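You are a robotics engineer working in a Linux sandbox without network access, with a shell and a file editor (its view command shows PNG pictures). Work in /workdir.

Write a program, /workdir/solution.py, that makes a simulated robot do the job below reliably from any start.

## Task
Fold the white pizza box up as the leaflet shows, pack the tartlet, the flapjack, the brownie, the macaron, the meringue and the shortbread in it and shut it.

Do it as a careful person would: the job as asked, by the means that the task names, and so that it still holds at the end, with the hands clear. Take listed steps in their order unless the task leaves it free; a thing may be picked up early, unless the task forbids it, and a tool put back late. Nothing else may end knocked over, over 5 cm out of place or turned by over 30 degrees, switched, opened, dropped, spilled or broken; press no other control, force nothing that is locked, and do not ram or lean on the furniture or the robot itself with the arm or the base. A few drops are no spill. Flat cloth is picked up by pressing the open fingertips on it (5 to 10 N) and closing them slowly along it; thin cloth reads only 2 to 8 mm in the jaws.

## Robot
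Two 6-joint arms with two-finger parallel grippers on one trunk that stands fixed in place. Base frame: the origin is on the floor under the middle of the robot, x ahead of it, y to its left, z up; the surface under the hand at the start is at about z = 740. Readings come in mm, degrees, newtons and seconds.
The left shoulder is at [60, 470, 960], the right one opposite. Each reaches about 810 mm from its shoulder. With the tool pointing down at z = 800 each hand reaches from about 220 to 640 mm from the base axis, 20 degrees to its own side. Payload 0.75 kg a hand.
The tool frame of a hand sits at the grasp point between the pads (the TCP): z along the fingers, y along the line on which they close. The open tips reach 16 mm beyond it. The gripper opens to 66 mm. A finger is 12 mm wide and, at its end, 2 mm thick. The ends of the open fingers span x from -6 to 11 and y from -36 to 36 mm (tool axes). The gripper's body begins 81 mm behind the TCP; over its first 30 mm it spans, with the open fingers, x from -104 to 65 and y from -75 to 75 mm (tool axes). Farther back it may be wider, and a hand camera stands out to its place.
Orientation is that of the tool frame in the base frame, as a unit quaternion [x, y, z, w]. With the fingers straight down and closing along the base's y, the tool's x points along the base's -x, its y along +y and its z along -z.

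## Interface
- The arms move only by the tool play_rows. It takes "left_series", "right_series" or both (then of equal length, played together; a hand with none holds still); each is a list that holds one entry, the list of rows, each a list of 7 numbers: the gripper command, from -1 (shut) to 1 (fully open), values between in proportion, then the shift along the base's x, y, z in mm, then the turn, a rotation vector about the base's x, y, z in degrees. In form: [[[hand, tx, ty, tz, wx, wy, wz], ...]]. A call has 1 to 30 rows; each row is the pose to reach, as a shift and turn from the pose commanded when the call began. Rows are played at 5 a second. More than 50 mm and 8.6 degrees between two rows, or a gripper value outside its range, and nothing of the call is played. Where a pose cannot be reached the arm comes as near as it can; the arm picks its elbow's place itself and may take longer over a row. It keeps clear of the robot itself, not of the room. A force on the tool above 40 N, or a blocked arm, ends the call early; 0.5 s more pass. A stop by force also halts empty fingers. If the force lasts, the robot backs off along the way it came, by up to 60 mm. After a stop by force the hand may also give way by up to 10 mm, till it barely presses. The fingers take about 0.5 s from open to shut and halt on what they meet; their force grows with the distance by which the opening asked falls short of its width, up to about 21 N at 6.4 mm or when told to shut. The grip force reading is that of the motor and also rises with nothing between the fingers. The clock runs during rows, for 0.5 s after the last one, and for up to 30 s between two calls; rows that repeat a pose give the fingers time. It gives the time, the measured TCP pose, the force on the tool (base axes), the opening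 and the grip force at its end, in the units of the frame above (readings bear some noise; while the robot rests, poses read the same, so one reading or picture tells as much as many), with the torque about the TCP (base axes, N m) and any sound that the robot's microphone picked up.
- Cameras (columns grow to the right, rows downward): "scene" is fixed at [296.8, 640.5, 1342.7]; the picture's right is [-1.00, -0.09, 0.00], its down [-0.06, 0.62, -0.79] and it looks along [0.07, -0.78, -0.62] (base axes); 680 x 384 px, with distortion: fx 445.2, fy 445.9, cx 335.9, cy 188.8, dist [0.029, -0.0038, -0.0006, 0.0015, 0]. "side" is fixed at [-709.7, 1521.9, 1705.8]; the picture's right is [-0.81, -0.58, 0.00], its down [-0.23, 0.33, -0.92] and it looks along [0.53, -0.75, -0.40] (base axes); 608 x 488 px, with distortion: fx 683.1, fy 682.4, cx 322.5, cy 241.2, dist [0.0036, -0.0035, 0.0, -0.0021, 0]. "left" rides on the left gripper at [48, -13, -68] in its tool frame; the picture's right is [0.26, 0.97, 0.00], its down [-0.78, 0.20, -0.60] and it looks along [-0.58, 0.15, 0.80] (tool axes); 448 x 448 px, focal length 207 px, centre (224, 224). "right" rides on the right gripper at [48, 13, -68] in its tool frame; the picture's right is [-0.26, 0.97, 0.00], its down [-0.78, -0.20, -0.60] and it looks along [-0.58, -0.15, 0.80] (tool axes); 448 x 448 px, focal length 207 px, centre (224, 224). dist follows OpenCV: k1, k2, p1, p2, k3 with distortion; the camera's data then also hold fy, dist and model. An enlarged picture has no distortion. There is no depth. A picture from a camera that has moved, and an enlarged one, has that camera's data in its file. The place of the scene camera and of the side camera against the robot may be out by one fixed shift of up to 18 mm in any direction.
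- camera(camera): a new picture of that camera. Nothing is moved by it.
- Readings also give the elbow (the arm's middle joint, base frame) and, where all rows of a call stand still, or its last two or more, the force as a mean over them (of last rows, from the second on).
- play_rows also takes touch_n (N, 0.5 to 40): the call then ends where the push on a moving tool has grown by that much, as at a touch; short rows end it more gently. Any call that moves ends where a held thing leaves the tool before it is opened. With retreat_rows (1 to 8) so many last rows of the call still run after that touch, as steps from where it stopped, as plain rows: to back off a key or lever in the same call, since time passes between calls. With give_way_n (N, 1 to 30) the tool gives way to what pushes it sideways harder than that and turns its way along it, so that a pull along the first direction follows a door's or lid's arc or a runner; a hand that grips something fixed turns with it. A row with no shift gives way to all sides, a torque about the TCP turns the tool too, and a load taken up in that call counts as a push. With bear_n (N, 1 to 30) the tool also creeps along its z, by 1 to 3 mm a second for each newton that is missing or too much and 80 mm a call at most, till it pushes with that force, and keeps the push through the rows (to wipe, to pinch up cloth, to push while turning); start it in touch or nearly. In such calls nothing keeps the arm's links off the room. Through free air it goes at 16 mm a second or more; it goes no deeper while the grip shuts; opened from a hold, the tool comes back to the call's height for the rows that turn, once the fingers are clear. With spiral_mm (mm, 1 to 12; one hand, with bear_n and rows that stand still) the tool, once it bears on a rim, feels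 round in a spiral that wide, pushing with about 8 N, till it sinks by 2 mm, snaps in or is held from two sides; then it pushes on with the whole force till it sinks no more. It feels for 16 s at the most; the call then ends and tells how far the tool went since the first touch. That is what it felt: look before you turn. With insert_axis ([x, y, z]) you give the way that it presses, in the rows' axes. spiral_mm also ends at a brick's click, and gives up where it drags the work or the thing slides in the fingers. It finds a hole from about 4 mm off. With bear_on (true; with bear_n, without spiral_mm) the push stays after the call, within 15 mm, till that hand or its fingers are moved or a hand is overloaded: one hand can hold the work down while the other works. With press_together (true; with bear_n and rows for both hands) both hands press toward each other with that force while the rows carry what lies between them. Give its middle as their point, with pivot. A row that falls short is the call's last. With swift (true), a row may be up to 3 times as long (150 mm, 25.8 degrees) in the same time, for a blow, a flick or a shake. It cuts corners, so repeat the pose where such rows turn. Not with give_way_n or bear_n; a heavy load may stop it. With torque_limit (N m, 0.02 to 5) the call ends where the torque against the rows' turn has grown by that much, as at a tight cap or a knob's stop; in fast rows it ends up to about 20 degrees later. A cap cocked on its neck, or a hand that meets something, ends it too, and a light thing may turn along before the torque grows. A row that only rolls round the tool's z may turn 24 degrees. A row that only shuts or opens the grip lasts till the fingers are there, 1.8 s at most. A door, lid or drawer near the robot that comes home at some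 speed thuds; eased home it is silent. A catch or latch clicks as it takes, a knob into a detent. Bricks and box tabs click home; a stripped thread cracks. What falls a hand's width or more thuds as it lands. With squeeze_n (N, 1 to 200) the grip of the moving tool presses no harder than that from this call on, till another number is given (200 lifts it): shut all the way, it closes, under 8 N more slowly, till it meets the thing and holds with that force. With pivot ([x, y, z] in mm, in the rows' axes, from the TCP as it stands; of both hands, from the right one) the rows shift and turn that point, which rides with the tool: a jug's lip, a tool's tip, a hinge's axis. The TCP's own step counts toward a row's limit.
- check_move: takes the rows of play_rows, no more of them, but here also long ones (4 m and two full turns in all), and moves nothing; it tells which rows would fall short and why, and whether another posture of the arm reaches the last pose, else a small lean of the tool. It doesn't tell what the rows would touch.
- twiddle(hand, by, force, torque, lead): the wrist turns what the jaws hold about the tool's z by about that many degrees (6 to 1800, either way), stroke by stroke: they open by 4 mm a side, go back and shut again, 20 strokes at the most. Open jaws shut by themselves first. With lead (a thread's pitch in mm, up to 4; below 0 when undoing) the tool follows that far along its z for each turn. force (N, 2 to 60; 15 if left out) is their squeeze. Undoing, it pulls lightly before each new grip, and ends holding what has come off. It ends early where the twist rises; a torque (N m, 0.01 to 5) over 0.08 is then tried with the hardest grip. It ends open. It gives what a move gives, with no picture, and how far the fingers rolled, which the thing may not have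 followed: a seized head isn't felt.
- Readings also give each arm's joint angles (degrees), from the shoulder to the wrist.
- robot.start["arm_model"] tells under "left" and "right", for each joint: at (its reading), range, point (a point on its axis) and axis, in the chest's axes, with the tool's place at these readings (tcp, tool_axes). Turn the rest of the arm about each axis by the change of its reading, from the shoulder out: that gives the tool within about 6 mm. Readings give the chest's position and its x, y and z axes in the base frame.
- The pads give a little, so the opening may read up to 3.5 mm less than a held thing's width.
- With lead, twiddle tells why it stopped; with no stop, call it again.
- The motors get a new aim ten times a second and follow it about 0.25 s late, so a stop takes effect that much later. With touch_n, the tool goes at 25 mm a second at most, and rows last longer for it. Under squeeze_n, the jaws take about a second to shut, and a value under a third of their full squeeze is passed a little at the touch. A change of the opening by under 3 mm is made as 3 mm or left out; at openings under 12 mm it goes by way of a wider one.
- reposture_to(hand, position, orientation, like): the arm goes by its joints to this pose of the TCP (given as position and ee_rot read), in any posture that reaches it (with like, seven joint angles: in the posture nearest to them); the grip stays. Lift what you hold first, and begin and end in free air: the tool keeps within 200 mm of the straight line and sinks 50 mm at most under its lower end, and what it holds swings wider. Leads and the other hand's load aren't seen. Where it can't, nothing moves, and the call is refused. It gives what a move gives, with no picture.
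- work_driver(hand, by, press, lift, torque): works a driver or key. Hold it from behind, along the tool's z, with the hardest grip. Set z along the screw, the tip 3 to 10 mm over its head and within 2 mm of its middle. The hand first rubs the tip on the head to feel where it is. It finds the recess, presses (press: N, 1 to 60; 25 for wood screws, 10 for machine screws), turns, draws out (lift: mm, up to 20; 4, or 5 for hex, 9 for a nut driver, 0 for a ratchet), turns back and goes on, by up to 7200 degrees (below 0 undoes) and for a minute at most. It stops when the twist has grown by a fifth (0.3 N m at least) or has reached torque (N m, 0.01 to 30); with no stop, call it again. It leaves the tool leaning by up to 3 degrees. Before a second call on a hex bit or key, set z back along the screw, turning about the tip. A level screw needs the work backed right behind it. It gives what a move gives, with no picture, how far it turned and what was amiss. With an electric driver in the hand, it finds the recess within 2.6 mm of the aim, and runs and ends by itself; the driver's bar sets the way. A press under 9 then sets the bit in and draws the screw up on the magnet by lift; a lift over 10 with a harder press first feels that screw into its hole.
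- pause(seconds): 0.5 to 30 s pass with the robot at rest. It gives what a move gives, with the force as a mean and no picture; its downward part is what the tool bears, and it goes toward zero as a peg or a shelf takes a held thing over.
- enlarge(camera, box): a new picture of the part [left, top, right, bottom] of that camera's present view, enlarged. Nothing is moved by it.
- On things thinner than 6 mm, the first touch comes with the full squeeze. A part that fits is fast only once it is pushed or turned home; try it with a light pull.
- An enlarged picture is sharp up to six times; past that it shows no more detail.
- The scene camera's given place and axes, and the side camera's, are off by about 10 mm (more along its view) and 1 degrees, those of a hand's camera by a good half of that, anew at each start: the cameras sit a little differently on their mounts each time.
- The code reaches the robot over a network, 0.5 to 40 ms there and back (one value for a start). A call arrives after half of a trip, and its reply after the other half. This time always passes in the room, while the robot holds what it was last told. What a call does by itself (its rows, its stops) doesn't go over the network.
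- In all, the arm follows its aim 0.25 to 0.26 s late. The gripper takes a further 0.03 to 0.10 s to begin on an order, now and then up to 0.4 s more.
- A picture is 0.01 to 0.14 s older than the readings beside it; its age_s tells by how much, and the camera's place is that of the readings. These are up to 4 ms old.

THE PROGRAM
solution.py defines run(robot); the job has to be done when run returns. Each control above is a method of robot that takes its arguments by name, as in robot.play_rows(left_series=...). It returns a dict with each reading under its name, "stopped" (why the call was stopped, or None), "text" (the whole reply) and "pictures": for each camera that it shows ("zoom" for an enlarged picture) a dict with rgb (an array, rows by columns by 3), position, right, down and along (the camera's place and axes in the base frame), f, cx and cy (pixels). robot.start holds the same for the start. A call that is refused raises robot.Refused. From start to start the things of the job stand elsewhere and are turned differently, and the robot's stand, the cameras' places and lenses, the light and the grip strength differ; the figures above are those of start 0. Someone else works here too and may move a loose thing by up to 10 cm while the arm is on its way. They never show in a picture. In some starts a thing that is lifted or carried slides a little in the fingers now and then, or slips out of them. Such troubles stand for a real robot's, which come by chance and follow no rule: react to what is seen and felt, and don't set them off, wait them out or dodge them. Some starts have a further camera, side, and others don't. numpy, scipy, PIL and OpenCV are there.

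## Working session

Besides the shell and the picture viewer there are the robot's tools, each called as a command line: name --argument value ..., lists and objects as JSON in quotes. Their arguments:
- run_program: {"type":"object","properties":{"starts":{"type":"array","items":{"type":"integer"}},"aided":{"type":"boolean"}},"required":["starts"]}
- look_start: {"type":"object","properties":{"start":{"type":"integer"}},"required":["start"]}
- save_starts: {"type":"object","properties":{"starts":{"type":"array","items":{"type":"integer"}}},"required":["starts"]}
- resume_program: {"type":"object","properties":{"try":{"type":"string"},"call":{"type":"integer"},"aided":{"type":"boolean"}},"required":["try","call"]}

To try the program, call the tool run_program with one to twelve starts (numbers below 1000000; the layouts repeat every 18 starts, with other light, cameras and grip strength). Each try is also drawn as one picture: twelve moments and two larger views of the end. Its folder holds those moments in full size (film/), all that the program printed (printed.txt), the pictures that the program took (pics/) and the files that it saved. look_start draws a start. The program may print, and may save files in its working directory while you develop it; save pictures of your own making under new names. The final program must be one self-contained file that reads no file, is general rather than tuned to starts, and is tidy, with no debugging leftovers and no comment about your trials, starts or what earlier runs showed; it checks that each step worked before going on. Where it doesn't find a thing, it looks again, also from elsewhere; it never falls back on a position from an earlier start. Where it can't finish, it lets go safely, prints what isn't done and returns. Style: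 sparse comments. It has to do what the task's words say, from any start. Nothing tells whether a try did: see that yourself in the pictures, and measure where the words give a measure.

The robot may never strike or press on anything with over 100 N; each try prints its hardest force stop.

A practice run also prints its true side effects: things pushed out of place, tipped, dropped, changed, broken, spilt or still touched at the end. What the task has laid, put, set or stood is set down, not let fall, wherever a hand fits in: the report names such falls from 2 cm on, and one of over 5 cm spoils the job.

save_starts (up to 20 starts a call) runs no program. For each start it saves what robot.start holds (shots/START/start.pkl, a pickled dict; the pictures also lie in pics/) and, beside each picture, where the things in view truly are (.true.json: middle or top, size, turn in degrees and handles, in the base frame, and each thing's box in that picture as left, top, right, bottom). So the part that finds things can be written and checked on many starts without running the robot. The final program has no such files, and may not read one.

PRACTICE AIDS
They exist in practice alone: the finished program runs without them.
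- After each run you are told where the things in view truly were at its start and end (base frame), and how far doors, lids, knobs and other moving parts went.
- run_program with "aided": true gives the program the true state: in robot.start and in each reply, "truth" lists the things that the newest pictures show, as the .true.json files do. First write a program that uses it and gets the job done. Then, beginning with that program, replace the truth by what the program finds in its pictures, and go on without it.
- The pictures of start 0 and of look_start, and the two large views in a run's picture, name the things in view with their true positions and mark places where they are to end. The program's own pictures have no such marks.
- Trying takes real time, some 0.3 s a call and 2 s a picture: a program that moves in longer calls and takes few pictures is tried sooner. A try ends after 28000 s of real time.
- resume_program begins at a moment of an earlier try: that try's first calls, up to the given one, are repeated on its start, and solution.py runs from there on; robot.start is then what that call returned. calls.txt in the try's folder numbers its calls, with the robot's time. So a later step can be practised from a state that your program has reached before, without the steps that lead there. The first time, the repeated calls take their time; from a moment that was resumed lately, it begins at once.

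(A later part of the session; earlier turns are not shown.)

run_program --starts '[0,2,4,5,7,10,14,16]'

```text
start 0: the program ran to its end; ended at 42 s after 43 calls; force stops 0; side effects: none; picture: runs/084_start0/film.png
truly, at the start (base frame, mm): white pizza box middle [452.0, -228.0, 741.0], turned -175.0 degrees; tartlet middle [434.0, 248.0, 753.0], turned -114.0 degrees; white pizza box inside top [452.0, -230.0, 743.0], turned -175.0 degrees; flapjack middle [395.0, 176.0, 753.0], turned -30.0 degrees; brownie middle [510.0, 208.0, 754.0], turned -123.0 degrees; macaron middle [471.0, 135.0, 754.0], turned -111.0 degrees; meringue middle [586.0, 167.0, 754.0], turned -25.0 degrees; shortbread middle [547.0, 95.0, 752.0], turned -32.0 degrees; white pizza box right front ear middle [315.0, -108.0, 741.0], turned to -0.0 degrees (shut 90.0, open 0.0); white pizza box right side middle [327.0, -240.0, 741.0], turned to 0.0 degrees (shut 90.0, open 0.0); white pizza box front wall middle [440.0, -98.0, 741.0], turned to -0.0 degrees (shut 90.0, open 0.0); small baking tray middle [490.0, 171.0, 744.0], turned -118.0 degrees; white pizza box wall top middle [437.0, -70.0, 741.0], turned to 0.0 degrees (shut 90.0, open 0.0); white pizza box inner wall middle [435.0, -44.0, 741.0], turned to 0.0 degrees (shut 90.0, open 0.0); white pizza box right back ear middle [339.0, -369.0, 741.0], turned to 0.0 degrees (shut 90.0, open 0.0); white pizza box left front ear middle [564.0, -84.0, 741.0], turned to -0.0 degrees (shut 90.0, open 0.0)
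truly, at the end (base frame, mm): white pizza box middle [452.0, -228.0, 741.0], turned -175.0 degrees; tartlet middle [434.0, 248.0, 753.0], turned -114.0 degrees; white pizza box inside top [452.0, -230.0, 743.0], turned -175.0 degrees; flapjack middle [395.0, 176.0, 753.0], turned -30.0 degrees; brownie middle [510.0, 208.0, 754.0], turned -123.0 degrees; macaron middle [471.0, 135.0, 754.0], turned -111.0 degrees; meringue middle [586.0, 167.0, 754.0], turned -25.0 degrees; shortbread middle [547.0, 95.0, 752.0], turned -32.0 degrees; white pizza box right lid wing middle [361.0, -497.0, 741.0], turned to 0.0 degrees (shut 90.0, open 0.0); white pizza box right back ear middle [339.0, -369.0, 741.0], turned to 0.0 degrees (shut 90.0, open 0.0); white pizza box lid middle [476.0, -483.0, 741.0], turned to 0.0 degrees (shut 90.0, open 0.0); white pizza box back wall middle [464.0, -358.0, 741.0], turned to -0.0 degrees (shut 90.0, open 0.0); small baking tray middle [490.0, 171.0, 744.0], turned -118.0 degrees; white pizza box right side middle [327.0, -240.0, 741.0], turned to 0.0 degrees (shut 90.0, open 0.0); white pizza box lid flap middle [488.0, -604.0, 741.0], turned to 0.0 degrees (shut 90.0, open 0.0); white pizza box left lid wing middle [592.0, -475.0, 741.0], turned to 0.0 degrees (shut 90.0, open 0.0)
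truly, parts that move: white pizza box right front ear turns from 90 (shut) to 0 (open) degrees: -0 at the start, -0 to -0 on the way, -0 at the end; white pizza box right side turns from 90 (shut) to 0 (open) degrees: 0 at the start, 0 to 0 on the way, 0 at the end; white pizza box front wall turns from 90 (shut) to 0 (open) degrees: -0 at the start, -0 to -0 on the way, -0 at the end; white pizza box wall top turns from 90 (shut) to 0 (open) degrees: 0 at the start, 0 to 0 on the way, 0 at the end; white pizza box inner wall turns from 90 (shut) to 0 (open) degrees: 0 at the start, 0 to 0 on the way, 0 at the end; white pizza box right back ear turns from 90 (shut) to 0 (open) degrees: 0 at the start, 0 to 0 on the way, 0 at the end; white pizza box left front ear turns from 90 (shut) to 0 (open) degrees: -0 at the start, -0 to -0 on the way, -0 at the end; white pizza box back wall turns from 90 (shut) to 0 (open) degrees: -0 at the start, -0 to -0 on the way, -0 at the end
r 7 t 17.3 miss [2.5 0.5] ag 0.96 93 [ 1.  -1.6 -1.4  0.  -0.1 -0. ] w 4.8 [ 462.2 -236.7  184.9] 0.1
r 8 t 18.8 miss [6.7 0.6] ag 0.98 178 [ 0.4 -0.3  0.   0.1  0.1  0. ] w 5.1 [ 461.9 -236.3  185. ] 0.2
right [ 0.6  0.   0.6 -3.8 -2.9  1.9  0.  -0.  -0.6 -0.3 -0.5  0.1 -1.3  2.9 -5.  -0.4  0.2  0.1]
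l 7 t 39.7 miss [3.8 0.4] ag 0.94 245 [ 0.3  0.4  0.7  0.1  0.1 -0.1] w 5.1 [ 458.9 -228.5  185.8] 0.5
left [ 0.2  1.2 -0.  -0.1 -2.2  3.1 -0.2 -2.3  2.3 -0.2 -1.1 -0.   2.5 -0.5 -4.7 -0.4 -0.  -0.2]

start 2: the program ran to its end; ended at 41 s after 43 calls; force stops 0; side effects: none; picture: runs/084_start2/film.png
truly, at the start (base frame, mm): white pizza box middle [505.0, -363.0, 741.0], turned 153.0 degrees; tartlet middle [656.0, 103.0, 753.0], turned 128.0 degrees; white pizza box inside top [504.0, -364.0, 743.0], turned 153.0 degrees; flapjack middle [610.0, 171.0, 753.0], turned -148.0 degrees; brownie middle [585.0, 54.0, 754.0], turned 119.0 degrees; macaron middle [539.0, 122.0, 754.0], turned 131.0 degrees; meringue middle [514.0, 6.0, 754.0], turned -143.0 degrees; shortbread middle [468.0, 74.0, 752.0], turned -150.0 degrees; white pizza box right front ear middle [452.0, -188.0, 741.0], turned to -0.0 degrees (shut 90.0, open 0.0); white pizza box right side middle [393.0, -306.0, 741.0], turned to 0.0 degrees (shut 90.0, open 0.0); small baking tray middle [562.0, 88.0, 744.0], turned 124.0 degrees; white pizza box right back ear middle [335.0, -423.0, 741.0], turned to 0.0 degrees (shut 90.0, open 0.0); white pizza box front wall middle [564.0, -246.0, 741.0], turned to -0.0 degrees (shut 90.0, open 0.0); white pizza box wall top middle [576.0, -221.0, 741.0], turned to 0.0 degrees (shut 90.0, open 0.0); white pizza box inner wall middle [588.0, -197.0, 741.0], turned to 0.0 degrees (shut 90.0, open 0.0)
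truly, at the end (base frame, mm): white pizza box middle [505.0, -363.0, 741.0], turned 153.0 degrees; tartlet middle [656.0, 103.0, 753.0], turned 128.0 degrees; white pizza box inside top [504.0, -364.0, 743.0], turned 153.0 degrees; flapjack middle [610.0, 171.0, 753.0], turned -148.0 degrees; brownie middle [585.0, 54.0, 754.0], turned 119.0 degrees; macaron middle [539.0, 122.0, 754.0], turned 131.0 degrees; meringue middle [514.0, 6.0, 754.0], turned -143.0 degrees; shortbread middle [468.0, 74.0, 752.0], turned -150.0 degrees; white pizza box right back ear middle [335.0, -423.0, 741.0], turned to 0.0 degrees (shut 90.0, open 0.0); white pizza box right lid wing middle [285.0, -543.0, 741.0], turned to 0.0 degrees (shut 90.0, open 0.0); white pizza box lid middle [391.0, -592.0, 741.0], turned to 0.0 degrees (shut 90.0, open 0.0); white pizza box back wall middle [447.0, -480.0, 741.0], turned to -0.0 degrees (shut 90.0, open 0.0); white pizza box right side middle [393.0, -306.0, 741.0], turned to 0.0 degrees (shut 90.0, open 0.0); white pizza box lid flap middle [336.0, -700.0, 741.0], turned to 0.0 degrees (shut 90.0, open 0.0); white pizza box left lid wing middle [493.0, -647.0, 741.0], turned to 0.0 degrees (shut 90.0, open 0.0); white pizza box left back ear middle [559.0, -535.0, 741.0], turned to 0.0 degrees (shut 90.0, open 0.0)
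truly, parts that move: white pizza box right front ear turns from 90 (shut) to 0 (open) degrees: -0 at the start, -0 to -0 on the way, -0 at the end; white pizza box right side turns from 90 (shut) to 0 (open) degrees: 0 at the start, 0 to 0 on the way, 0 at the end; white pizza box right back ear turns from 90 (shut) to 0 (open) degrees: 0 at the start, 0 to 0 on the way, 0 at the end; white pizza box front wall turns from 90 (shut) to 0 (open) degrees: -0 at the start, -0 to -0 on the way, -0 at the end; white pizza box wall top turns from 90 (shut) to 0 (open) degrees: 0 at the start, 0 to 0 on the way, 0 at the end; white pizza box inner wall turns from 90 (shut) to 0 (open) degrees: 0 at the start, 0 to 0 on the way, 0 at the end; white pizza box back wall turns from 90 (shut) to 0 (open) degrees: -0 at the start, -0 to -0 on the way, -0 at the end; white pizza box lid turns from 90 (shut) to 0 (open) degrees: 0 at the start, 0 to 0 on the way, 0 at the end
r 1 t 6.5 miss [5.7 1.3] ag 0.77 154 [ 1.9 -1.9 -0.3 -1.6 -0.2 -0.4] w 0.1 [ 513.2 -372.   150.9] 0.1
r 7 t 16.5 miss [3.9 0.7] ag 0.79 108 [-3.9  0.1 -1.5 -0.2 -0.4 -0.2] w 6.4 [ 517.5 -377.1  152. ] 0.1
r 8 t 18.0 miss [4.9 0.7] ag 0.92 168 [-0.7 -0.5 -0.6 -0.  -0.1  0.3] w 6.8 [ 517.4 -375.2  152.3] 0.2
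right [ 0.1  0.4  0.1 -3.4 -3.1 -4.4  0.  -0.  -1.4 -0.6 -0.5  0.  -5.1 -7.   8.5  0.1  0.2 -0.2]
l 7 t 38.6 miss [1.4 0.2] ag 0.95 202 [ 0.6  0.7  0.5  0.2 -0.1  0. ] w 6.8 [ 511.6 -353.8  154.5] 0.5
left [-0.4 -3.1  0.9 -1.5  2.8 -1.5  1.9 -4.1 -8.4  1.5  1.2  0.  -8.2  5.3  4.6  0.3  0.2  0.1]

start 4: the program ran to its end; ended at 41 s after 43 calls; force stops 0; side effects: none; picture: runs/084_start4/film.png
truly, at the start (base frame, mm): white pizza box middle [428.0, -202.0, 741.0], turned -169.0 degrees; tartlet middle [379.0, 247.0, 753.0], turned -175.0 degrees; white pizza box inside top [429.0, -204.0, 743.0], turned -169.0 degrees; flapjack middle [297.0, 246.0, 753.0], turned -91.0 degrees; brownie middle [379.0, 161.0, 754.0], turned 176.0 degrees; macaron middle [297.0, 160.0, 754.0], turned -172.0 degrees; meringue middle [380.0, 75.0, 754.0], turned -86.0 degrees; shortbread middle [298.0, 74.0, 752.0], turned -93.0 degrees; small baking tray middle [338.0, 160.0, 744.0], turned -179.0 degrees; white pizza box right front ear middle [281.0, -95.0, 741.0], turned to -0.0 degrees (shut 90.0, open 0.0); white pizza box wall top middle [399.0, -47.0, 741.0], turned to 0.0 degrees (shut 90.0, open 0.0); white pizza box inner wall middle [394.0, -20.0, 741.0], turned to 0.0 degrees (shut 90.0, open 0.0); white pizza box front wall middle [404.0, -74.0, 741.0], turned to -0.0 degrees (shut 90.0, open 0.0); white pizza box right side middle [305.0, -225.0, 741.0], turned to 0.0 degrees (shut 90.0, open 0.0); white pizza box left front ear middle [527.0, -49.0, 741.0], turned to -0.0 degrees (shut 90.0, open 0.0); white pizza box left side middle [552.0, -179.0, 741.0], turned to 0.0 degrees (shut 90.0, open 0.0)
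truly, at the end (base frame, mm): white pizza box middle [428.0, -202.0, 741.0], turned -169.0 degrees; tartlet middle [379.0, 247.0, 753.0], turned -175.0 degrees; white pizza box inside top [429.0, -204.0, 743.0], turned -169.0 degrees; flapjack middle [297.0, 246.0, 753.0], turned -91.0 degrees; brownie middle [379.0, 161.0, 754.0], turned 176.0 degrees; macaron middle [297.0, 160.0, 754.0], turned -172.0 degrees; meringue middle [380.0, 75.0, 754.0], turned -86.0 degrees; shortbread middle [298.0, 74.0, 752.0], turned -93.0 degrees; white pizza box right lid wing middle [363.0, -479.0, 741.0], turned to 0.0 degrees (shut 90.0, open 0.0); white pizza box right back ear middle [329.0, -353.0, 741.0], turned to 0.0 degrees (shut 90.0, open 0.0); small baking tray middle [338.0, 160.0, 744.0], turned -179.0 degrees; white pizza box lid middle [476.0, -454.0, 741.0], turned to 0.0 degrees (shut 90.0, open 0.0); white pizza box back wall middle [453.0, -331.0, 741.0], turned to -0.0 degrees (shut 90.0, open 0.0); white pizza box lid flap middle [498.0, -573.0, 741.0], turned to 0.0 degrees (shut 90.0, open 0.0); white pizza box right side middle [305.0, -225.0, 741.0], turned to 0.0 degrees (shut 90.0, open 0.0); white pizza box left lid wing middle [591.0, -436.0, 741.0], turned to 0.0 degrees (shut 90.0, open 0.0)
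truly, parts that move: white pizza box right front ear turns from 90 (shut) to 0 (open) degrees: -0 at the start, -0 to -0 on the way, -0 at the end; white pizza box wall top turns from 90 (shut) to 0 (open) degrees: 0 at the start, 0 to 0 on the way, 0 at the end; white pizza box inner wall turns from 90 (shut) to 0 (open) degrees: 0 at the start, 0 to 0 on the way, 0 at the end; white pizza box front wall turns from 90 (shut) to 0 (open) degrees: -0 at the start, -0 to -0 on the way, -0 at the end; white pizza box right side turns from 90 (shut) to 0 (open) degrees: 0 at the start, 0 to 0 on the way, 0 at the end; white pizza box left front ear turns from 90 (shut) to 0 (open) degrees: -0 at the start, -0 to -0 on the way, -0 at the end; white pizza box left side turns from 90 (shut) to 0 (open) degrees: 0 at the start, 0 to 0 on the way, 0 at the end; white pizza box back wall turns from 90 (shut) to 0 (open) degrees: -0 at the start, -0 to -0 on the way, -0 at the end
r 2 t 8.0 miss [4.8 0.7] ag 0.96 205 [-6.7 -3.3  1.   0.3 -1.9  1.1] w 10.9 [ 416.8 -206.5  191.7] 0.2
r 3 t 9.5 miss [3.  0.5] ag 0.92 103 [ 1.5  3.8 -0.4  0.3  0.1 -0.7] w 13.7 [ 418.7 -210.6  190.5] 0.1
r 4 t 10.8 miss [2.4 0.4] ag 0.95 78 [ 0.3 -4.4 -1.2  0.7  0.3 -1.4] w 17.5 [ 421.4 -208.8  190.2] 0.1
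r 5 t 12.3 miss [1.8 0.4] ag 0.97 191 [ 6.3 -2.5  2.9  0.2  0.1 -0.9] w 23.3 [ 428.2 -210.8  189.2] 0.1
r 6 t 14.3 miss [0.8 0.8] ag 0.96 94 [ 0.6 -5.9  1.1 -1.9 -1.7 -0.5] w 25.0 [ 426.8 -210.1  189.3] 0.1
r 7 t 16.8 miss [3.  0.5] ag 0.89 95 [ 0.2 -4.2  3.2  1.1  0.3  0.5] w 24.4 [ 426.5 -213.4  188.7] 0.1
r 8 t 18.3 miss [7.  0.5] ag 0.94 175 [ 2.1  2.  -1.8 -0.2 -0.1  1.1] w 24.6 [ 422.7 -208.6  189.6] 0.2
right [-0.7 -0.6  1.5  0.5  0.9 -1.1  0.   0.   5.5 -0.5 -0.3 -0.1 -3.2 -0.6  1.9  0.1  0.  -0.1]
l 0 t 24.5 miss [5.  0.1] ag 0.91 327 [-10.6 -15.    3.8  -5.7   1.3   2. ] w 24.6 [ 426.1 -211.1  189. ] 0.4
l 1 t 26.0 miss [1.5 0.6] ag 0.93 235 [-6.2 -1.1 -1.9 -1.3  0.9 -0.3] w 24.6 [ 423.7 -212.5  189.6] 0.4
l 2 t 27.9 miss [5.7 0.7] ag 0.95 260 [-1.9  1.3  4.4 -0.4 -3.1  0.9] w 24.6 [ 425.5 -216.7  189.2] 0.5
l 3 t 29.9 miss [2.9 0.2] ag 0.98 205 [-2.2 -3.9  1.4 -0.9 -1.  -1.2] w 24.6 [ 426.7 -214.2  189. ] 0.4
l 4 t 31.9 miss [1.  0.3] ag 0.95 167 [ 4.5  2.  -1.5  0.5 -0.2 -0.4] w 24.6 [ 426.2 -216.7  189. ] 0.4
l 5 t 34.5 miss [1.8 0.4] ag 0.87 149 [-0.3 -0.2 -1.4 -0.3 -0.3 -1.6] w 24.6 [ 426.1 -216.7  189. ] 0.4
l 6 t 36.6 miss [3.6 0.6] ag 0.84 168 [ 1.6  0.1 -3.2 -0.4 -0.3 -0.6] w 24.6 [ 425.1 -215.6  189.3] 0.4
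l 7 t 38.8 miss [1.4 0.4] ag 0.93 215 [ 1.5  0.2 -1.2 -0.   0.9  0.3] w 24.6 [ 424.8 -215.7  189.4] 0.4
left [ 1.2 -3.6 -2.5  2.4 -2.9  2.5 -1.2  5.7 -2.1  3.6  2.5 -0.1 -5.6 -0.3  4.3  0.  -0.2 -0.1]

start 5: the program ran to its end; ended at 42 s after 43 calls; force stops 0; side effects: none; picture: runs/084_start5/film.png
truly, at the start (base frame, mm): white pizza box middle [308.0, -118.0, 741.0], turned -174.0 degrees; tartlet middle [437.0, 270.0, 753.0], turned -113.0 degrees; white pizza box inside top [308.0, -120.0, 743.0], turned -174.0 degrees; flapjack middle [400.0, 196.0, 753.0], turned -29.0 degrees; brownie middle [513.0, 231.0, 754.0], turned -122.0 degrees; macaron middle [476.0, 158.0, 754.0], turned -110.0 degrees; meringue middle [590.0, 192.0, 754.0], turned -24.0 degrees; shortbread middle [553.0, 119.0, 752.0], turned -31.0 degrees; white pizza box front wall middle [293.0, 12.0, 741.0], turned to -0.0 degrees (shut 90.0, open 0.0); white pizza box wall top middle [290.0, 39.0, 741.0], turned to 0.0 degrees (shut 90.0, open 0.0); white pizza box inner wall middle [287.0, 66.0, 741.0], turned to 0.0 degrees (shut 90.0, open 0.0); white pizza box right front ear middle [168.0, -1.0, 741.0], turned to -0.0 degrees (shut 90.0, open 0.0); white pizza box right side middle [183.0, -132.0, 741.0], turned to 0.0 degrees (shut 90.0, open 0.0); small baking tray middle [495.0, 194.0, 744.0], turned -117.0 degrees; white pizza box left front ear middle [418.0, 27.0, 741.0], turned to -0.0 degrees (shut 90.0, open 0.0); white pizza box left side middle [432.0, -104.0, 741.0], turned to 0.0 degrees (shut 90.0, open 0.0)
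truly, at the end (base frame, mm): white pizza box middle [308.0, -118.0, 741.0], turned -174.0 degrees; tartlet middle [437.0, 270.0, 753.0], turned -113.0 degrees; white pizza box inside top [308.0, -120.0, 743.0], turned -174.0 degrees; flapjack middle [400.0, 196.0, 753.0], turned -29.0 degrees; brownie middle [513.0, 231.0, 754.0], turned -122.0 degrees; macaron middle [476.0, 158.0, 754.0], turned -110.0 degrees; meringue middle [590.0, 192.0, 754.0], turned -24.0 degrees; shortbread middle [553.0, 119.0, 752.0], turned -31.0 degrees; white pizza box lid flap middle [350.0, -493.0, 741.0], turned to 0.0 degrees (shut 90.0, open 0.0); white pizza box lid middle [336.0, -373.0, 741.0], turned to 0.0 degrees (shut 90.0, open 0.0); white pizza box right lid wing middle [221.0, -389.0, 741.0], turned to 0.0 degrees (shut 90.0, open 0.0); small baking tray middle [495.0, 194.0, 744.0], turned -117.0 degrees; white pizza box left lid wing middle [452.0, -363.0, 741.0], turned to 0.0 degrees (shut 90.0, open 0.0); white pizza box inner wall middle [287.0, 66.0, 741.0], turned to 0.0 degrees (shut 90.0, open 0.0); white pizza box back wall middle [322.0, -248.0, 741.0], turned to -0.0 degrees (shut 90.0, open 0.0); white pizza box right back ear middle [197.0, -262.0, 741.0], turned to 0.0 degrees (shut 90.0, open 0.0)
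truly, parts that move: white pizza box front wall turns from 90 (shut) to 0 (open) degrees: -0 at the start, -0 to -0 on the way, -0 at the end; white pizza box wall top turns from 90 (shut) to 0 (open) degrees: 0 at the start, 0 to 0 on the way, 0 at the end; white pizza box inner wall turns from 90 (shut) to 0 (open) degrees: 0 at the start, 0 to 0 on the way, 0 at the end; white pizza box right front ear turns from 90 (shut) to 0 (open) degrees: -0 at the start, -0 to -0 on the way, -0 at the end; white pizza box right side turns from 90 (shut) to 0 (open) degrees: 0 at the start, 0 to 0 on the way, 0 at the end; white pizza box left front ear turns from 90 (shut) to 0 (open) degrees: -0 at the start, -0 to -0 on the way, -0 at the end; white pizza box left side turns from 90 (shut) to 0 (open) degrees: 0 at the start, 0 to 0 on the way, 0 at the end; white pizza box back wall turns from 90 (shut) to 0 (open) degrees: -0 at the start, -0 to -0 on the way, -0 at the end
r 7 t 16.9 miss [2.8 0.5] ag 0.90 122 [-0.1 -3.1  1.3  0.   0.4  0.1] w 6.7 [ 284.4 -100.6  190. ] 0.1
r 8 t 18.4 miss [3.2 0.2] ag 0.97 152 [ 0.9  0.2 -0.2  0.   0.1 -0. ] w 7.2 [ 285.2 -101.1  189.9] 0.2
right [  1.9   0.1  -0.2   4.5   0.7   1.7  -0.   -0.   -2.4   0.2  -0.2   0.2 -12.1   3.7   8.3  -0.1  -0.2   0. ]
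l 7 t 40.2 miss [4.1 0.5] ag 0.84 236 [ 1.2  0.5  0.3 -0.1  0.2  0.1] w 7.5 [ 308.9 -117.1  186.5] 0.5
left [ -0.4   0.5  -0.    1.5  -1.4   1.8  -2.6   2.3   0.9  -0.1  -0.4   0.  -13.1  -4.    9.   -0.3   0.3  -0. ]

start 7: the program ran to its end; ended at 41 s after 43 calls; force stops 0; side effects: none; picture: runs/084_start7/film.png
truly, at the start (base frame, mm): white pizza box middle [376.0, -209.0, 741.0], turned -160.0 degrees; tartlet middle [419.0, 268.0, 753.0], turned -154.0 degrees; white pizza box inside top [377.0, -210.0, 743.0], turned -160.0 degrees; flapjack middle [343.0, 237.0, 753.0], turned -70.0 degrees; brownie middle [452.0, 188.0, 754.0], turned -163.0 degrees; macaron middle [376.0, 157.0, 754.0], turned -151.0 degrees; meringue middle [484.0, 109.0, 754.0], turned -65.0 degrees; shortbread middle [409.0, 78.0, 752.0], turned -72.0 degrees; white pizza box front wall middle [332.0, -86.0, 741.0], turned to -0.0 degrees (shut 90.0, open 0.0); white pizza box wall top middle [323.0, -60.0, 741.0], turned to -0.0 degrees (shut 90.0, open 0.0); white pizza box left front ear middle [450.0, -42.0, 741.0], turned to 0.0 degrees (shut 90.0, open 0.0); white pizza box left side middle [495.0, -166.0, 741.0], turned to 0.0 degrees (shut 90.0, open 0.0); white pizza box inner wall middle [314.0, -35.0, 741.0], turned to -0.0 degrees (shut 90.0, open 0.0); white pizza box right front ear middle [214.0, -126.0, 742.0], turned to -0.0 degrees (shut 90.0, open 0.0); white pizza box right side middle [258.0, -251.0, 741.0], turned to -0.0 degrees (shut 90.0, open 0.0); small baking tray middle [414.0, 173.0, 744.0], turned -158.0 degrees
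truly, at the end (base frame, mm): white pizza box middle [376.0, -209.0, 741.0], turned -160.0 degrees; tartlet middle [419.0, 268.0, 753.0], turned -154.0 degrees; white pizza box inside top [377.0, -210.0, 743.0], turned -160.0 degrees; flapjack middle [343.0, 237.0, 753.0], turned -70.0 degrees; brownie middle [452.0, 188.0, 754.0], turned -163.0 degrees; macaron middle [376.0, 157.0, 754.0], turned -151.0 degrees; meringue middle [484.0, 109.0, 754.0], turned -65.0 degrees; shortbread middle [409.0, 78.0, 752.0], turned -72.0 degrees; white pizza box right lid wing middle [355.0, -492.0, 741.0], turned to 0.0 degrees (shut 90.0, open 0.0); white pizza box right back ear middle [302.0, -374.0, 741.0], turned to 0.0 degrees (shut 90.0, open 0.0); small baking tray middle [414.0, 173.0, 744.0], turned -158.0 degrees; white pizza box lid middle [463.0, -450.0, 741.0], turned to 0.0 degrees (shut 90.0, open 0.0); white pizza box back wall middle [420.0, -332.0, 741.0], turned to 0.0 degrees (shut 90.0, open 0.0); white pizza box lid flap middle [504.0, -564.0, 741.0], turned to 0.0 degrees (shut 90.0, open 0.0); white pizza box right side middle [258.0, -251.0, 741.0], turned to -0.0 degrees (shut 90.0, open 0.0); white pizza box left lid wing middle [573.0, -414.0, 741.0], turned to 0.0 degrees (shut 90.0, open 0.0)
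truly, parts that move: white pizza box front wall turns from 90 (shut) to 0 (open) degrees: -0 at the start, -0 to -0 on the way, -0 at the end; white pizza box wall top turns from 90 (shut) to 0 (open) degrees: -0 at the start, -0 to -0 on the way, -0 at the end; white pizza box left front ear turns from 90 (shut) to 0 (open) degrees: 0 at the start, 0 to 0 on the way, 0 at the end; white pizza box left side turns from 90 (shut) to 0 (open) degrees: 0 at the start, 0 to 0 on the way, 0 at the end; white pizza box inner wall turns from 90 (shut) to 0 (open) degrees: -0 at the start, -0 to -0 on the way, -0 at the end; white pizza box right front ear turns from 90 (shut) to 0 (open) degrees: -0 at the start, -0 to -0 on the way, -0 at the end; white pizza box right side turns from 90 (shut) to 0 (open) degrees: -0 at the start, -0 to -0 on the way, -0 at the end; white pizza box back wall turns from 90 (shut) to 0 (open) degrees: 0 at the start, 0 to 0 on the way, 0 at the end
r 6 t 14.0 miss [2.1 1.1] ag 0.88 148 [ 2.3 -3.   0.5 -0.7 -0.4 -0.1] w 8.7 [ 380.5 -209.2  199.6] 0.1
r 7 t 16.7 miss [4.  0.3] ag 0.95 113 [ 2.7 -0.6 -0.2  0.3  0.6  0.3] w 9.4 [ 379.2 -208.6  199.8] 0.1
r 8 t 18.4 miss [5.  0.3] ag 0.96 177 [ 0.   1.7 -1.  -0.2 -0.   0.4] w 9.6 [ 376.3 -205.2  200.4] 0.2
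right [ 0.   0.2  1.1  2.1 -2.3  1.7  0.   0.   3.9 -0.2 -0.8  0.   6.1  2.7  5.9 -0.1  0.1  0.1]
l 0 t 24.4 miss [4.1 0.3] ag 0.96 318 [-8.7  7.   5.6 -1.3  1.1  2.6] w 9.6 [ 382.1 -212.5  199.2] 0.4
l 1 t 25.9 miss [3.3 0.6] ag 0.92 249 [ 2.6  2.6  1.6 -0.8  0.7 -0.2] w 9.6 [ 377.3 -209.4  200.2] 0.4
l 2 t 28.0 miss [1.8 0.3] ag 0.91 285 [ 4.2  0.5  4.1 -1.6 -1.7  0.6] w 9.6 [ 381.1 -212.9  199.4] 0.5
l 3 t 30.1 miss [4.7 0.4] ag 0.93 225 [ 2.6 -3.3  1.6 -0.5 -0.7 -0.5] w 9.6 [ 380.2 -208.5  199.5] 0.4
l 4 t 31.8 miss [1.6 0.2] ag 0.93 227 [ 1.5  3.3 -0.6  0.4 -0.1  0.1] w 9.6 [ 379.7 -209.1  199.6] 0.4
l 5 t 34.6 miss [3.2 0.4] ag 0.89 148 [-3.3  1.2 -2.9 -0.1 -0.6 -0.7] w 9.6 [ 378.9 -209.2  199.8] 0.4
l 6 t 36.7 miss [2.5 0.5] ag 0.89 172 [ 1.8  0.3 -1.5 -0.  -0.3 -0.1] w 9.9 [ 378.8 -208.9  199.9] 0.4
l 7 t 38.9 miss [6.3 0.7] ag 0.97 206 [-0.5 -0.  -0.1  0.  -0.   0.2] w 9.8 [ 379.  -209.   199.9] 0.4
left [-0.2 -1.3 -0.9  1.  -0.3  1.4 -0.5  1.1 -1.7  1.5  0.7  0.   6.9 -1.7 -7.5 -0.2  0.  -0.1]

start 10: the program ran to its end; ended at 43 s after 43 calls; force stops 0; side effects: none; picture: runs/084_start10/film.png
truly, at the start (base frame, mm): white pizza box middle [267.0, -233.0, 741.0], turned 173.0 degrees; tartlet middle [441.0, -21.0, 753.0], turned 27.0 degrees; white pizza box inside top [267.0, -234.0, 743.0], turned 173.0 degrees; flapjack middle [516.0, 12.0, 753.0], turned 111.0 degrees; brownie middle [407.0, 58.0, 754.0], turned 18.0 degrees; macaron middle [483.0, 91.0, 754.0], turned 30.0 degrees; meringue middle [374.0, 138.0, 754.0], turned 116.0 degrees; shortbread middle [449.0, 170.0, 752.0], turned 109.0 degrees; small baking tray middle [445.0, 75.0, 744.0], turned 23.0 degrees; white pizza box front wall middle [283.0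, -103.0, 741.0], turned to -0.0 degrees (shut 90.0, open 0.0); white pizza box left front ear middle [408.0, -117.0, 741.0], turned to -0.0 degrees (shut 90.0, open 0.0); white pizza box wall top middle [287.0, -76.0, 741.0], turned to 0.0 degrees (shut 90.0, open 0.0); white pizza box left side middle [392.0, -249.0, 741.0], turned to 0.0 degrees (shut 90.0, open 0.0); white pizza box inner wall middle [290.0, -49.0, 741.0], turned to 0.0 degrees (shut 90.0, open 0.0); white pizza box back wall middle [250.0, -362.0, 741.0], turned to -0.0 degrees (shut 90.0, open 0.0); white pizza box left back ear middle [375.0, -378.0, 741.0], turned to 0.0 degrees (shut 90.0, open 0.0)
truly, at the end (base frame, mm): white pizza box middle [267.0, -233.0, 741.0], turned 173.0 degrees; tartlet middle [441.0, -21.0, 753.0], turned 27.0 degrees; white pizza box inside top [267.0, -234.0, 743.0], turned 173.0 degrees; flapjack middle [516.0, 12.0, 753.0], turned 111.0 degrees; brownie middle [407.0, 58.0, 754.0], turned 18.0 degrees; macaron middle [483.0, 91.0, 754.0], turned 30.0 degrees; meringue middle [374.0, 138.0, 754.0], turned 116.0 degrees; shortbread middle [449.0, 170.0, 752.0], turned 109.0 degrees; white pizza box left lid wing middle [349.0, -505.0, 741.0], turned to 0.0 degrees (shut 90.0, open 0.0); white pizza box left back ear middle [375.0, -378.0, 741.0], turned to 0.0 degrees (shut 90.0, open 0.0); white pizza box lid middle [235.0, -487.0, 741.0], turned to 0.0 degrees (shut 90.0, open 0.0); white pizza box back wall middle [250.0, -362.0, 741.0], turned to -0.0 degrees (shut 90.0, open 0.0); white pizza box lid flap middle [219.0, -607.0, 741.0], turned to 0.0 degrees (shut 90.0, open 0.0); box leaflet middle [602.0, -333.0, 873.0], turned -88.0 degrees; white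 pizza box left side middle [392.0, -249.0, 741.0], turned to 0.0 degrees (shut 90.0, open 0.0); small baking tray middle [445.0, 75.0, 744.0], turned 23.0 degrees
truly, parts that move: white pizza box front wall turns from 90 (shut) to 0 (open) degrees: -0 at the start, -0 to -0 on the way, -0 at the end; white pizza box left front ear turns from 90 (shut) to 0 (open) degrees: -0 at the start, -0 to -0 on the way, -0 at the end; white pizza box wall top turns from 90 (shut) to 0 (open) degrees: 0 at the start, 0 to 0 on the way, 0 at the end; white pizza box left side turns from 90 (shut) to 0 (open) degrees: 0 at the start, 0 to 0 on the way, 0 at the end; white pizza box inner wall turns from 90 (shut) to 0 (open) degrees: 0 at the start, 0 to 0 on the way, 0 at the end; white pizza box back wall turns from 90 (shut) to 0 (open) degrees: -0 at the start, -0 to -0 on the way, -0 at the end; white pizza box left back ear turns from 90 (shut) to 0 (open) degrees: 0 at the start, 0 to 0 on the way, 0 at the end; white pizza box lid turns from 90 (shut) to 0 (open) degrees: 0 at the start, 0 to 0 on the way, 0 at the end
r 0 t 4.7 miss [2.7 0.3] ag 0.72 282 [10.1 -6.5  1.4 -0.1  0.2  0.1] w 0.0 [ 266.6 -232.8  175.1] 0.2
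r 2 t 7.8 miss [4.  0.2] ag 0.75 252 [ 0.8  4.6  7.2  1.2 -0.7  2.8] w 9.8 [ 265.5 -251.1  170. ] 0.2
right 3 unseen
r 4 t 10.9 miss [3.6 0.7] ag 0.80 93 [-7.4  0.3  6.8  1.2  2.5 -0.4] w 13.1 [ 249.5 -245.3  176.3] 0.1
r 5 t 12.2 miss [54.3 71.5] ag 0.90 134 [-1.8 -7.6  4.7  0.4  0.9  0.3] w 24.1 [ 246.3 -239.   175.7] 0.1
r 6 t 15.3 miss [65.7 77.1] ag 0.80 210 [-6.6 -4.6 -0.1 -1.9  0.1 -0.7] w 42.2 [ 251.2 -238.   173.1] 0.1
r 7 t 17.3 miss [40.6 71.9] ag 0.96 116 [-2.1 -3.4 -0.2 -0.   0.3  0.2] w 41.9 [ 253.9 -238.7  172.4] 0.1
right 8 unseen
right [ 0.2  1.1  0.5 -2.3  3.3  2.6 -0.   0.   3.1  0.5 -0.9  0.  11.3  1.2 -0.3  0.2  0.7  0.2]
l 0 t 26.0 miss [5.2 0.2] ag 0.76 329 [-20.1 -11.2  -3.3  -1.3  -0.1   1.3] w 41.9 [ 260.1 -240.   171.2] 0.4
left 1 unseen
left 2 unseen
l 3 t 32.2 miss [3.1 0.3] ag 0.73 202 [-0.1 -2.7  3.7 -0.7 -0.1 -1. ] w 41.9 [ 259.5 -238.7  171.3] 0.3
l 4 t 33.9 miss [1.7 0.2] ag 0.93 234 [ 2.9  5.1  0.8  1.4 -0.1 -0.2] w 41.9 [ 257.3 -237.2  171.8] 0.3
left 5 unseen
l 6 t 38.8 miss [2.4 4. ] ag 0.79 133 [ 0.4  4.2  0.9 -0.2  1.1 -1. ] w 41.9 [ 256.1 -237.8  172. ] 0.3
left 7 unseen
left [ 0.7 -2.3 -0.   0.7 -0.1  0.7 -0.7 -2.2 -8.6  1.1  0.7 -0.1 -1.8 -7.4  4.2 -0.8 -0.1  0.1]

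start 14: the program ran to its end; ended at 40 s after 43 calls; force stops 0; side effects: none; picture: runs/084_start14/film.png
truly, at the start (base frame, mm): white pizza box middle [384.0, -169.0, 741.0], turned -176.0 degrees; tartlet middle [348.0, 98.0, 753.0], turned 14.0 degrees; white pizza box inside top [384.0, -171.0, 743.0], turned -176.0 degrees; flapjack middle [429.0, 112.0, 753.0], turned 98.0 degrees; brownie middle [333.0, 183.0, 754.0], turned 5.0 degrees; macaron middle [414.0, 197.0, 754.0], turned 17.0 degrees; meringue middle [319.0, 267.0, 754.0], turned 103.0 degrees; shortbread middle [399.0, 281.0, 752.0], turned 96.0 degrees; white pizza box front wall middle [376.0, -39.0, 741.0], turned to -0.0 degrees (shut 90.0, open 0.0); white pizza box wall top middle [374.0, -11.0, 741.0], turned to 0.0 degrees (shut 90.0, open 0.0); white pizza box right front ear middle [250.0, -45.0, 741.0], turned to -0.0 degrees (shut 90.0, open 0.0); white pizza box inner wall middle [372.0, 15.0, 741.0], turned to 0.0 degrees (shut 90.0, open 0.0); white pizza box right side middle [259.0, -177.0, 741.0], turned to 0.0 degrees (shut 90.0, open 0.0); white pizza box left front ear middle [501.0, -29.0, 741.0], turned to -0.0 degrees (shut 90.0, open 0.0); white pizza box left side middle [509.0, -161.0, 741.0], turned to 0.0 degrees (shut 90.0, open 0.0); small baking tray middle [374.0, 190.0, 744.0], turned 10.0 degrees
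truly, at the end (base frame, mm): white pizza box middle [384.0, -169.0, 741.0], turned -176.0 degrees; tartlet middle [348.0, 98.0, 753.0], turned 14.0 degrees; white pizza box inside top [384.0, -171.0, 743.0], turned -176.0 degrees; flapjack middle [429.0, 112.0, 753.0], turned 98.0 degrees; brownie middle [333.0, 183.0, 754.0], turned 5.0 degrees; macaron middle [414.0, 197.0, 754.0], turned 17.0 degrees; meringue middle [319.0, 267.0, 754.0], turned 103.0 degrees; shortbread middle [399.0, 281.0, 752.0], turned 96.0 degrees; white pizza box right lid wing middle [285.0, -436.0, 741.0], turned to 0.0 degrees (shut 90.0, open 0.0); small baking tray middle [374.0, 190.0, 744.0], turned 10.0 degrees; white pizza box lid flap middle [408.0, -546.0, 741.0], turned to 0.0 degrees (shut 90.0, open 0.0); white pizza box lid middle [401.0, -425.0, 741.0], turned to 0.0 degrees (shut 90.0, open 0.0); white pizza box right back ear middle [267.0, -307.0, 741.0], turned to 0.0 degrees (shut 90.0, open 0.0); white pizza box back wall middle [392.0, -300.0, 741.0], turned to -0.0 degrees (shut 90.0, open 0.0); white pizza box left lid wing middle [516.0, -421.0, 741.0], turned to 0.0 degrees (shut 90.0, open 0.0); white pizza box left back ear middle [518.0, -291.0, 741.0], turned to 0.0 degrees (shut 90.0, open 0.0)
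truly, parts that move: white pizza box front wall turns from 90 (shut) to 0 (open) degrees: -0 at the start, -0 to -0 on the way, -0 at the end; white pizza box wall top turns from 90 (shut) to 0 (open) degrees: 0 at the start, 0 to 0 on the way, 0 at the end; white pizza box right front ear turns from 90 (shut) to 0 (open) degrees: -0 at the start, -0 to -0 on the way, -0 at the end; white pizza box inner wall turns from 90 (shut) to 0 (open) degrees: 0 at the start, 0 to 0 on the way, 0 at the end; white pizza box right side turns from 90 (shut) to 0 (open) degrees: 0 at the start, 0 to 0 on the way, 0 at the end; white pizza box left front ear turns from 90 (shut) to 0 (open) degrees: -0 at the start, -0 to -0 on the way, -0 at the end; white pizza box left side turns from 90 (shut) to 0 (open) degrees: 0 at the start, 0 to 0 on the way, 0 at the end; white pizza box back wall turns from 90 (shut) to 0 (open) degrees: -0 at the start, -0 to -0 on the way, -0 at the end
r 3 t 8.9 miss [5.1 0.6] ag 0.95 108 [ 2.1  5.9  2.1 -0.1 -0.5 -0.9] w 11.3 [ 391.2 -179.9  183. ] 0.1
r 4 t 10.2 miss [3.5 0.5] ag 0.96 99 [ 2.1 -4.3 -0.2  0.6  0.3 -1.4] w 13.1 [ 382.4 -165.8  184.7] 0.1
r 5 t 11.6 miss [0.4 0.3] ag 0.97 222 [ 5.1 -1.3  3.4  0.2  0.3 -1. ] w 16.2 [ 376.9 -155.6  186.1] 0.1
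r 6 t 13.8 miss [1.7 0.9] ag 0.97 138 [ 3.3 -7.3 -1.1 -1.3 -1.1 -0.2] w 16.8 [ 378.  -157.3  185.6] 0.1
r 7 t 16.3 miss [1.7 0.5] ag 0.97 131 [ 1.7 -4.   3.2  1.1  1.3  0.8] w 16.8 [ 383.6 -164.9  184.3] 0.1
r 8 t 17.8 miss [6.2 0.6] ag 0.98 162 [-0.3  3.7 -2.4 -0.2 -0.5  1.1] w 17.4 [ 377.9 -159.3  185.2] 0.2
right [ 1.  -0.6  0.1  2.3 -0.8 -0.5  0.  -0.  -1.4 -0.3 -0.1  0.1  4.6 -2.1  0.9 -0.4  0.5  0. ]
l 0 t 23.8 miss [1.6 0.4] ag 0.95 345 [-12.   18.9  -2.2  -0.5   2.5   2.6] w 16.5 [ 386.2 -171.2  183.8] 0.4
l 1 t 25.3 miss [6.1 0.8] ag 0.97 239 [ 5.8  1.4  1.2 -0.5 -0.  -0. ] w 16.6 [ 382.4 -167.1  184.4] 0.3
l 2 t 27.4 miss [5.1 0.7] ag 0.94 275 [ 5.  -4.4  2.   0.3 -0.7 -0.2] w 16.6 [ 384.5 -173.9  184.1] 0.4
l 3 t 29.4 miss [4.3 0.5] ag 0.97 233 [-1.5 -4.9  1.2 -1.1 -2.  -1.8] w 25.9 [ 385.  -169.4  184.2] 0.3
l 4 t 31.3 miss [0.8 0.3] ag 0.97 243 [ 0.4 -0.4 -1.8  0.4 -0.2  0.2] w 27.6 [ 385.4 -169.3  184.1] 0.4
l 5 t 34.0 miss [1.8 0.8] ag 0.94 172 [-0.7  0.9 -1.6  0.4  0.2 -0.8] w 25.1 [ 385.4 -169.6  184. ] 0.4
l 6 t 36.1 miss [3.3 0.3] ag 0.96 127 [ 1.4 -1.  -1.2 -0.6 -0.1  0.2] w 25.7 [ 384.6 -168.6  184.2] 0.4
l 7 t 38.1 miss [4.6 0.6] ag 0.98 278 [-1.  -1.6 -0.9  0.2 -0.2  0. ] w 26.0 [ 383.9 -169.2  184.1] 0.4
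left [-0.4 -2.4 -0.8  1.8  1.   0.7  0.3  3.4 -0.   2.5  1.1  0.  10.1 -0.7  2.8  0.2 -0.1 -0.1]

start 16: the program ran to its end; ended at 40 s after 43 calls; force stops 0; side effects: none; picture: runs/084_start16/film.png
truly, at the start (base frame, mm): white pizza box middle [380.0, -226.0, 741.0], turned -178.0 degrees; tartlet middle [435.0, 226.0, 753.0], turned 172.0 degrees; white pizza box inside top [380.0, -228.0, 743.0], turned -178.0 degrees; flapjack middle [355.0, 242.0, 753.0], turned -104.0 degrees; brownie middle [417.0, 141.0, 754.0], turned 163.0 degrees; macaron middle [337.0, 158.0, 754.0], turned 175.0 degrees; meringue middle [400.0, 57.0, 754.0], turned -99.0 degrees; shortbread middle [319.0, 74.0, 752.0], turned -106.0 degrees; white pizza box front wall middle [375.0, -95.0, 741.0], turned to -0.0 degrees (shut 90.0, open 0.0); white pizza box right front ear middle [249.0, -99.0, 741.0], turned to -0.0 degrees (shut 90.0, open 0.0); white pizza box wall top middle [374.0, -68.0, 741.0], turned to 0.0 degrees (shut 90.0, open 0.0); small baking tray middle [377.0, 150.0, 744.0], turned 168.0 degrees; white pizza box right side middle [254.0, -231.0, 741.0], turned to 0.0 degrees (shut 90.0, open 0.0); white pizza box inner wall middle [373.0, -41.0, 741.0], turned to 0.0 degrees (shut 90.0, open 0.0); white pizza box left front ear middle [500.0, -89.0, 741.0], turned to -0.0 degrees (shut 90.0, open 0.0); white pizza box left side middle [505.0, -221.0, 741.0], turned to 0.0 degrees (shut 90.0, open 0.0)
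truly, at the end (base frame, mm): white pizza box middle [380.0, -226.0, 741.0], turned -178.0 degrees; tartlet middle [435.0, 226.0, 753.0], turned 172.0 degrees; white pizza box inside top [380.0, -228.0, 743.0], turned -178.0 degrees; flapjack middle [355.0, 242.0, 753.0], turned -104.0 degrees; brownie middle [417.0, 141.0, 754.0], turned 163.0 degrees; macaron middle [337.0, 158.0, 754.0], turned 175.0 degrees; meringue middle [400.0, 57.0, 754.0], turned -99.0 degrees; shortbread middle [319.0, 74.0, 752.0], turned -106.0 degrees; white pizza box right lid wing middle [274.0, -490.0, 741.0], turned to 0.0 degrees (shut 90.0, open 0.0); white pizza box lid middle [389.0, -482.0, 741.0], turned to 0.0 degrees (shut 90.0, open 0.0); white pizza box right back ear middle [259.0, -361.0, 741.0], turned to 0.0 degrees (shut 90.0, open 0.0); white pizza box lid flap middle [394.0, -603.0, 741.0], turned to 0.0 degrees (shut 90.0, open 0.0); white pizza box back wall middle [385.0, -357.0, 741.0], turned to -0.0 degrees (shut 90.0, open 0.0); small baking tray middle [377.0, 150.0, 744.0], turned 168.0 degrees; white pizza box left lid wing middle [505.0, -481.0, 741.0], turned to 0.0 degrees (shut 90.0, open 0.0); white pizza box left back ear middle [510.0, -351.0, 741.0], turned to 0.0 degrees (shut 90.0, open 0.0)
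truly, parts that move: white pizza box front wall turns from 90 (shut) to 0 (open) degrees: -0 at the start, -0 to -0 on the way, -0 at the end; white pizza box right front ear turns from 90 (shut) to 0 (open) degrees: -0 at the start, -0 to -0 on the way, -0 at the end; white pizza box wall top turns from 90 (shut) to 0 (open) degrees: 0 at the start, 0 to 0 on the way, 0 at the end; white pizza box right side turns from 90 (shut) to 0 (open) degrees: 0 at the start, 0 to 0 on the way, 0 at the end; white pizza box inner wall turns from 90 (shut) to 0 (open) degrees: 0 at the start, 0 to 0 on the way, 0 at the end; white pizza box left front ear turns from 90 (shut) to 0 (open) degrees: -0 at the start, -0 to -0 on the way, -0 at the end; white pizza box left side turns from 90 (shut) to 0 (open) degrees: 0 at the start, 0 to 0 on the way, 0 at the end; white pizza box back wall turns from 90 (shut) to 0 (open) degrees: -0 at the start, -0 to -0 on the way, -0 at the end
r 4 t 10.3 miss [3.3 0.5] ag 0.95 78 [ 1.7 -4.   1.4  0.7  0.3 -0.7] w 8.2 [ 371.  -222.8  182.8] 0.1
r 5 t 11.8 miss [1.7 0.2] ag 0.98 204 [ 6.3 -1.1  3.   0.1  0.6 -0.6] w 11.8 [ 364.2 -213.3  184.3] 0.1
r 6 t 13.8 miss [1.5 0.7] ag 0.97 121 [ 2.1 -4.2  1.5 -1.5 -0.9  0. ] w 13.3 [ 364.3 -214.6  184. ] 0.1
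r 7 t 16.5 miss [2.5 0.4] ag 0.94 113 [-1.  -2.7  0.9  0.6  0.1  0.2] w 12.7 [ 365.8 -216.6  183.4] 0.2
r 8 t 18.0 miss [4.9 0.4] ag 0.94 181 [ 2.2 -0.4 -1.7  0.1  0.1  0.4] w 12.4 [ 365.1 -215.7  183.6] 0.2
right [ 0.9 -0.3 -0.1  2.5  2.5  5.6 -0.  -0.   0.2 -0.1  0.2  0.1  0.1  1.8  1.6 -0.2  0.8  0.4]
l 0 t 23.7 miss [1.4 0.1] ag 0.97 347 [-12.3  10.7   6.5   0.1   2.1  -0.8] w 12.4 [ 367.  -220.7  183.2] 0.3
l 1 t 25.2 miss [2.6 0.7] ag 0.90 245 [-7.6 -0.9 -0.8  0.7  0.4  1.1] w 12.4 [ 370.9 -228.6  182.4] 0.4
l 2 t 27.2 miss [5.8 0.8] ag 0.95 260 [-1.2  0.3  4.8 -1.7 -1.7  1. ] w 12.4 [ 373.9 -233.3  181.7] 0.4
l 3 t 29.1 miss [3.1 0.3] ag 0.96 190 [-0.6 -3.4  0.9 -0.6 -0.7 -0.3] w 12.4 [ 374.3 -228.6  181.7] 0.4
l 4 t 31.3 miss [1.7 0.5] ag 0.96 184 [ 0.   2.1 -2.   0.4 -0.2  0.5] w 12.4 [ 374.2 -227.6  181.7] 0.4
l 5 t 33.8 miss [2.3 0.3] ag 0.94 140 [-2.3  0.6 -1.8 -0.2 -0.3 -0.9] w 12.4 [ 373.6 -227.9  181.9] 0.4
l 6 t 35.9 miss [1.3 0.1] ag 0.96 134 [ 1.9 -0.4 -0.9 -0.1 -0.1 -0.1] w 12.4 [ 373.3 -227.2  182. ] 0.4
l 7 t 37.8 miss [4.4 0.6] ag 0.94 221 [ 0.9 -0.1 -0.5  0.2  0.5  0.1] w 12.4 [ 373.2 -227.4  182. ] 0.4
left [-0.2 -1.1 -1.   2.1  1.1 -2.5 -1.3  3.3  0.   1.4  0.6  0.  -3.8  1.6 -3.2  0.4  0.4  0.2]
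```

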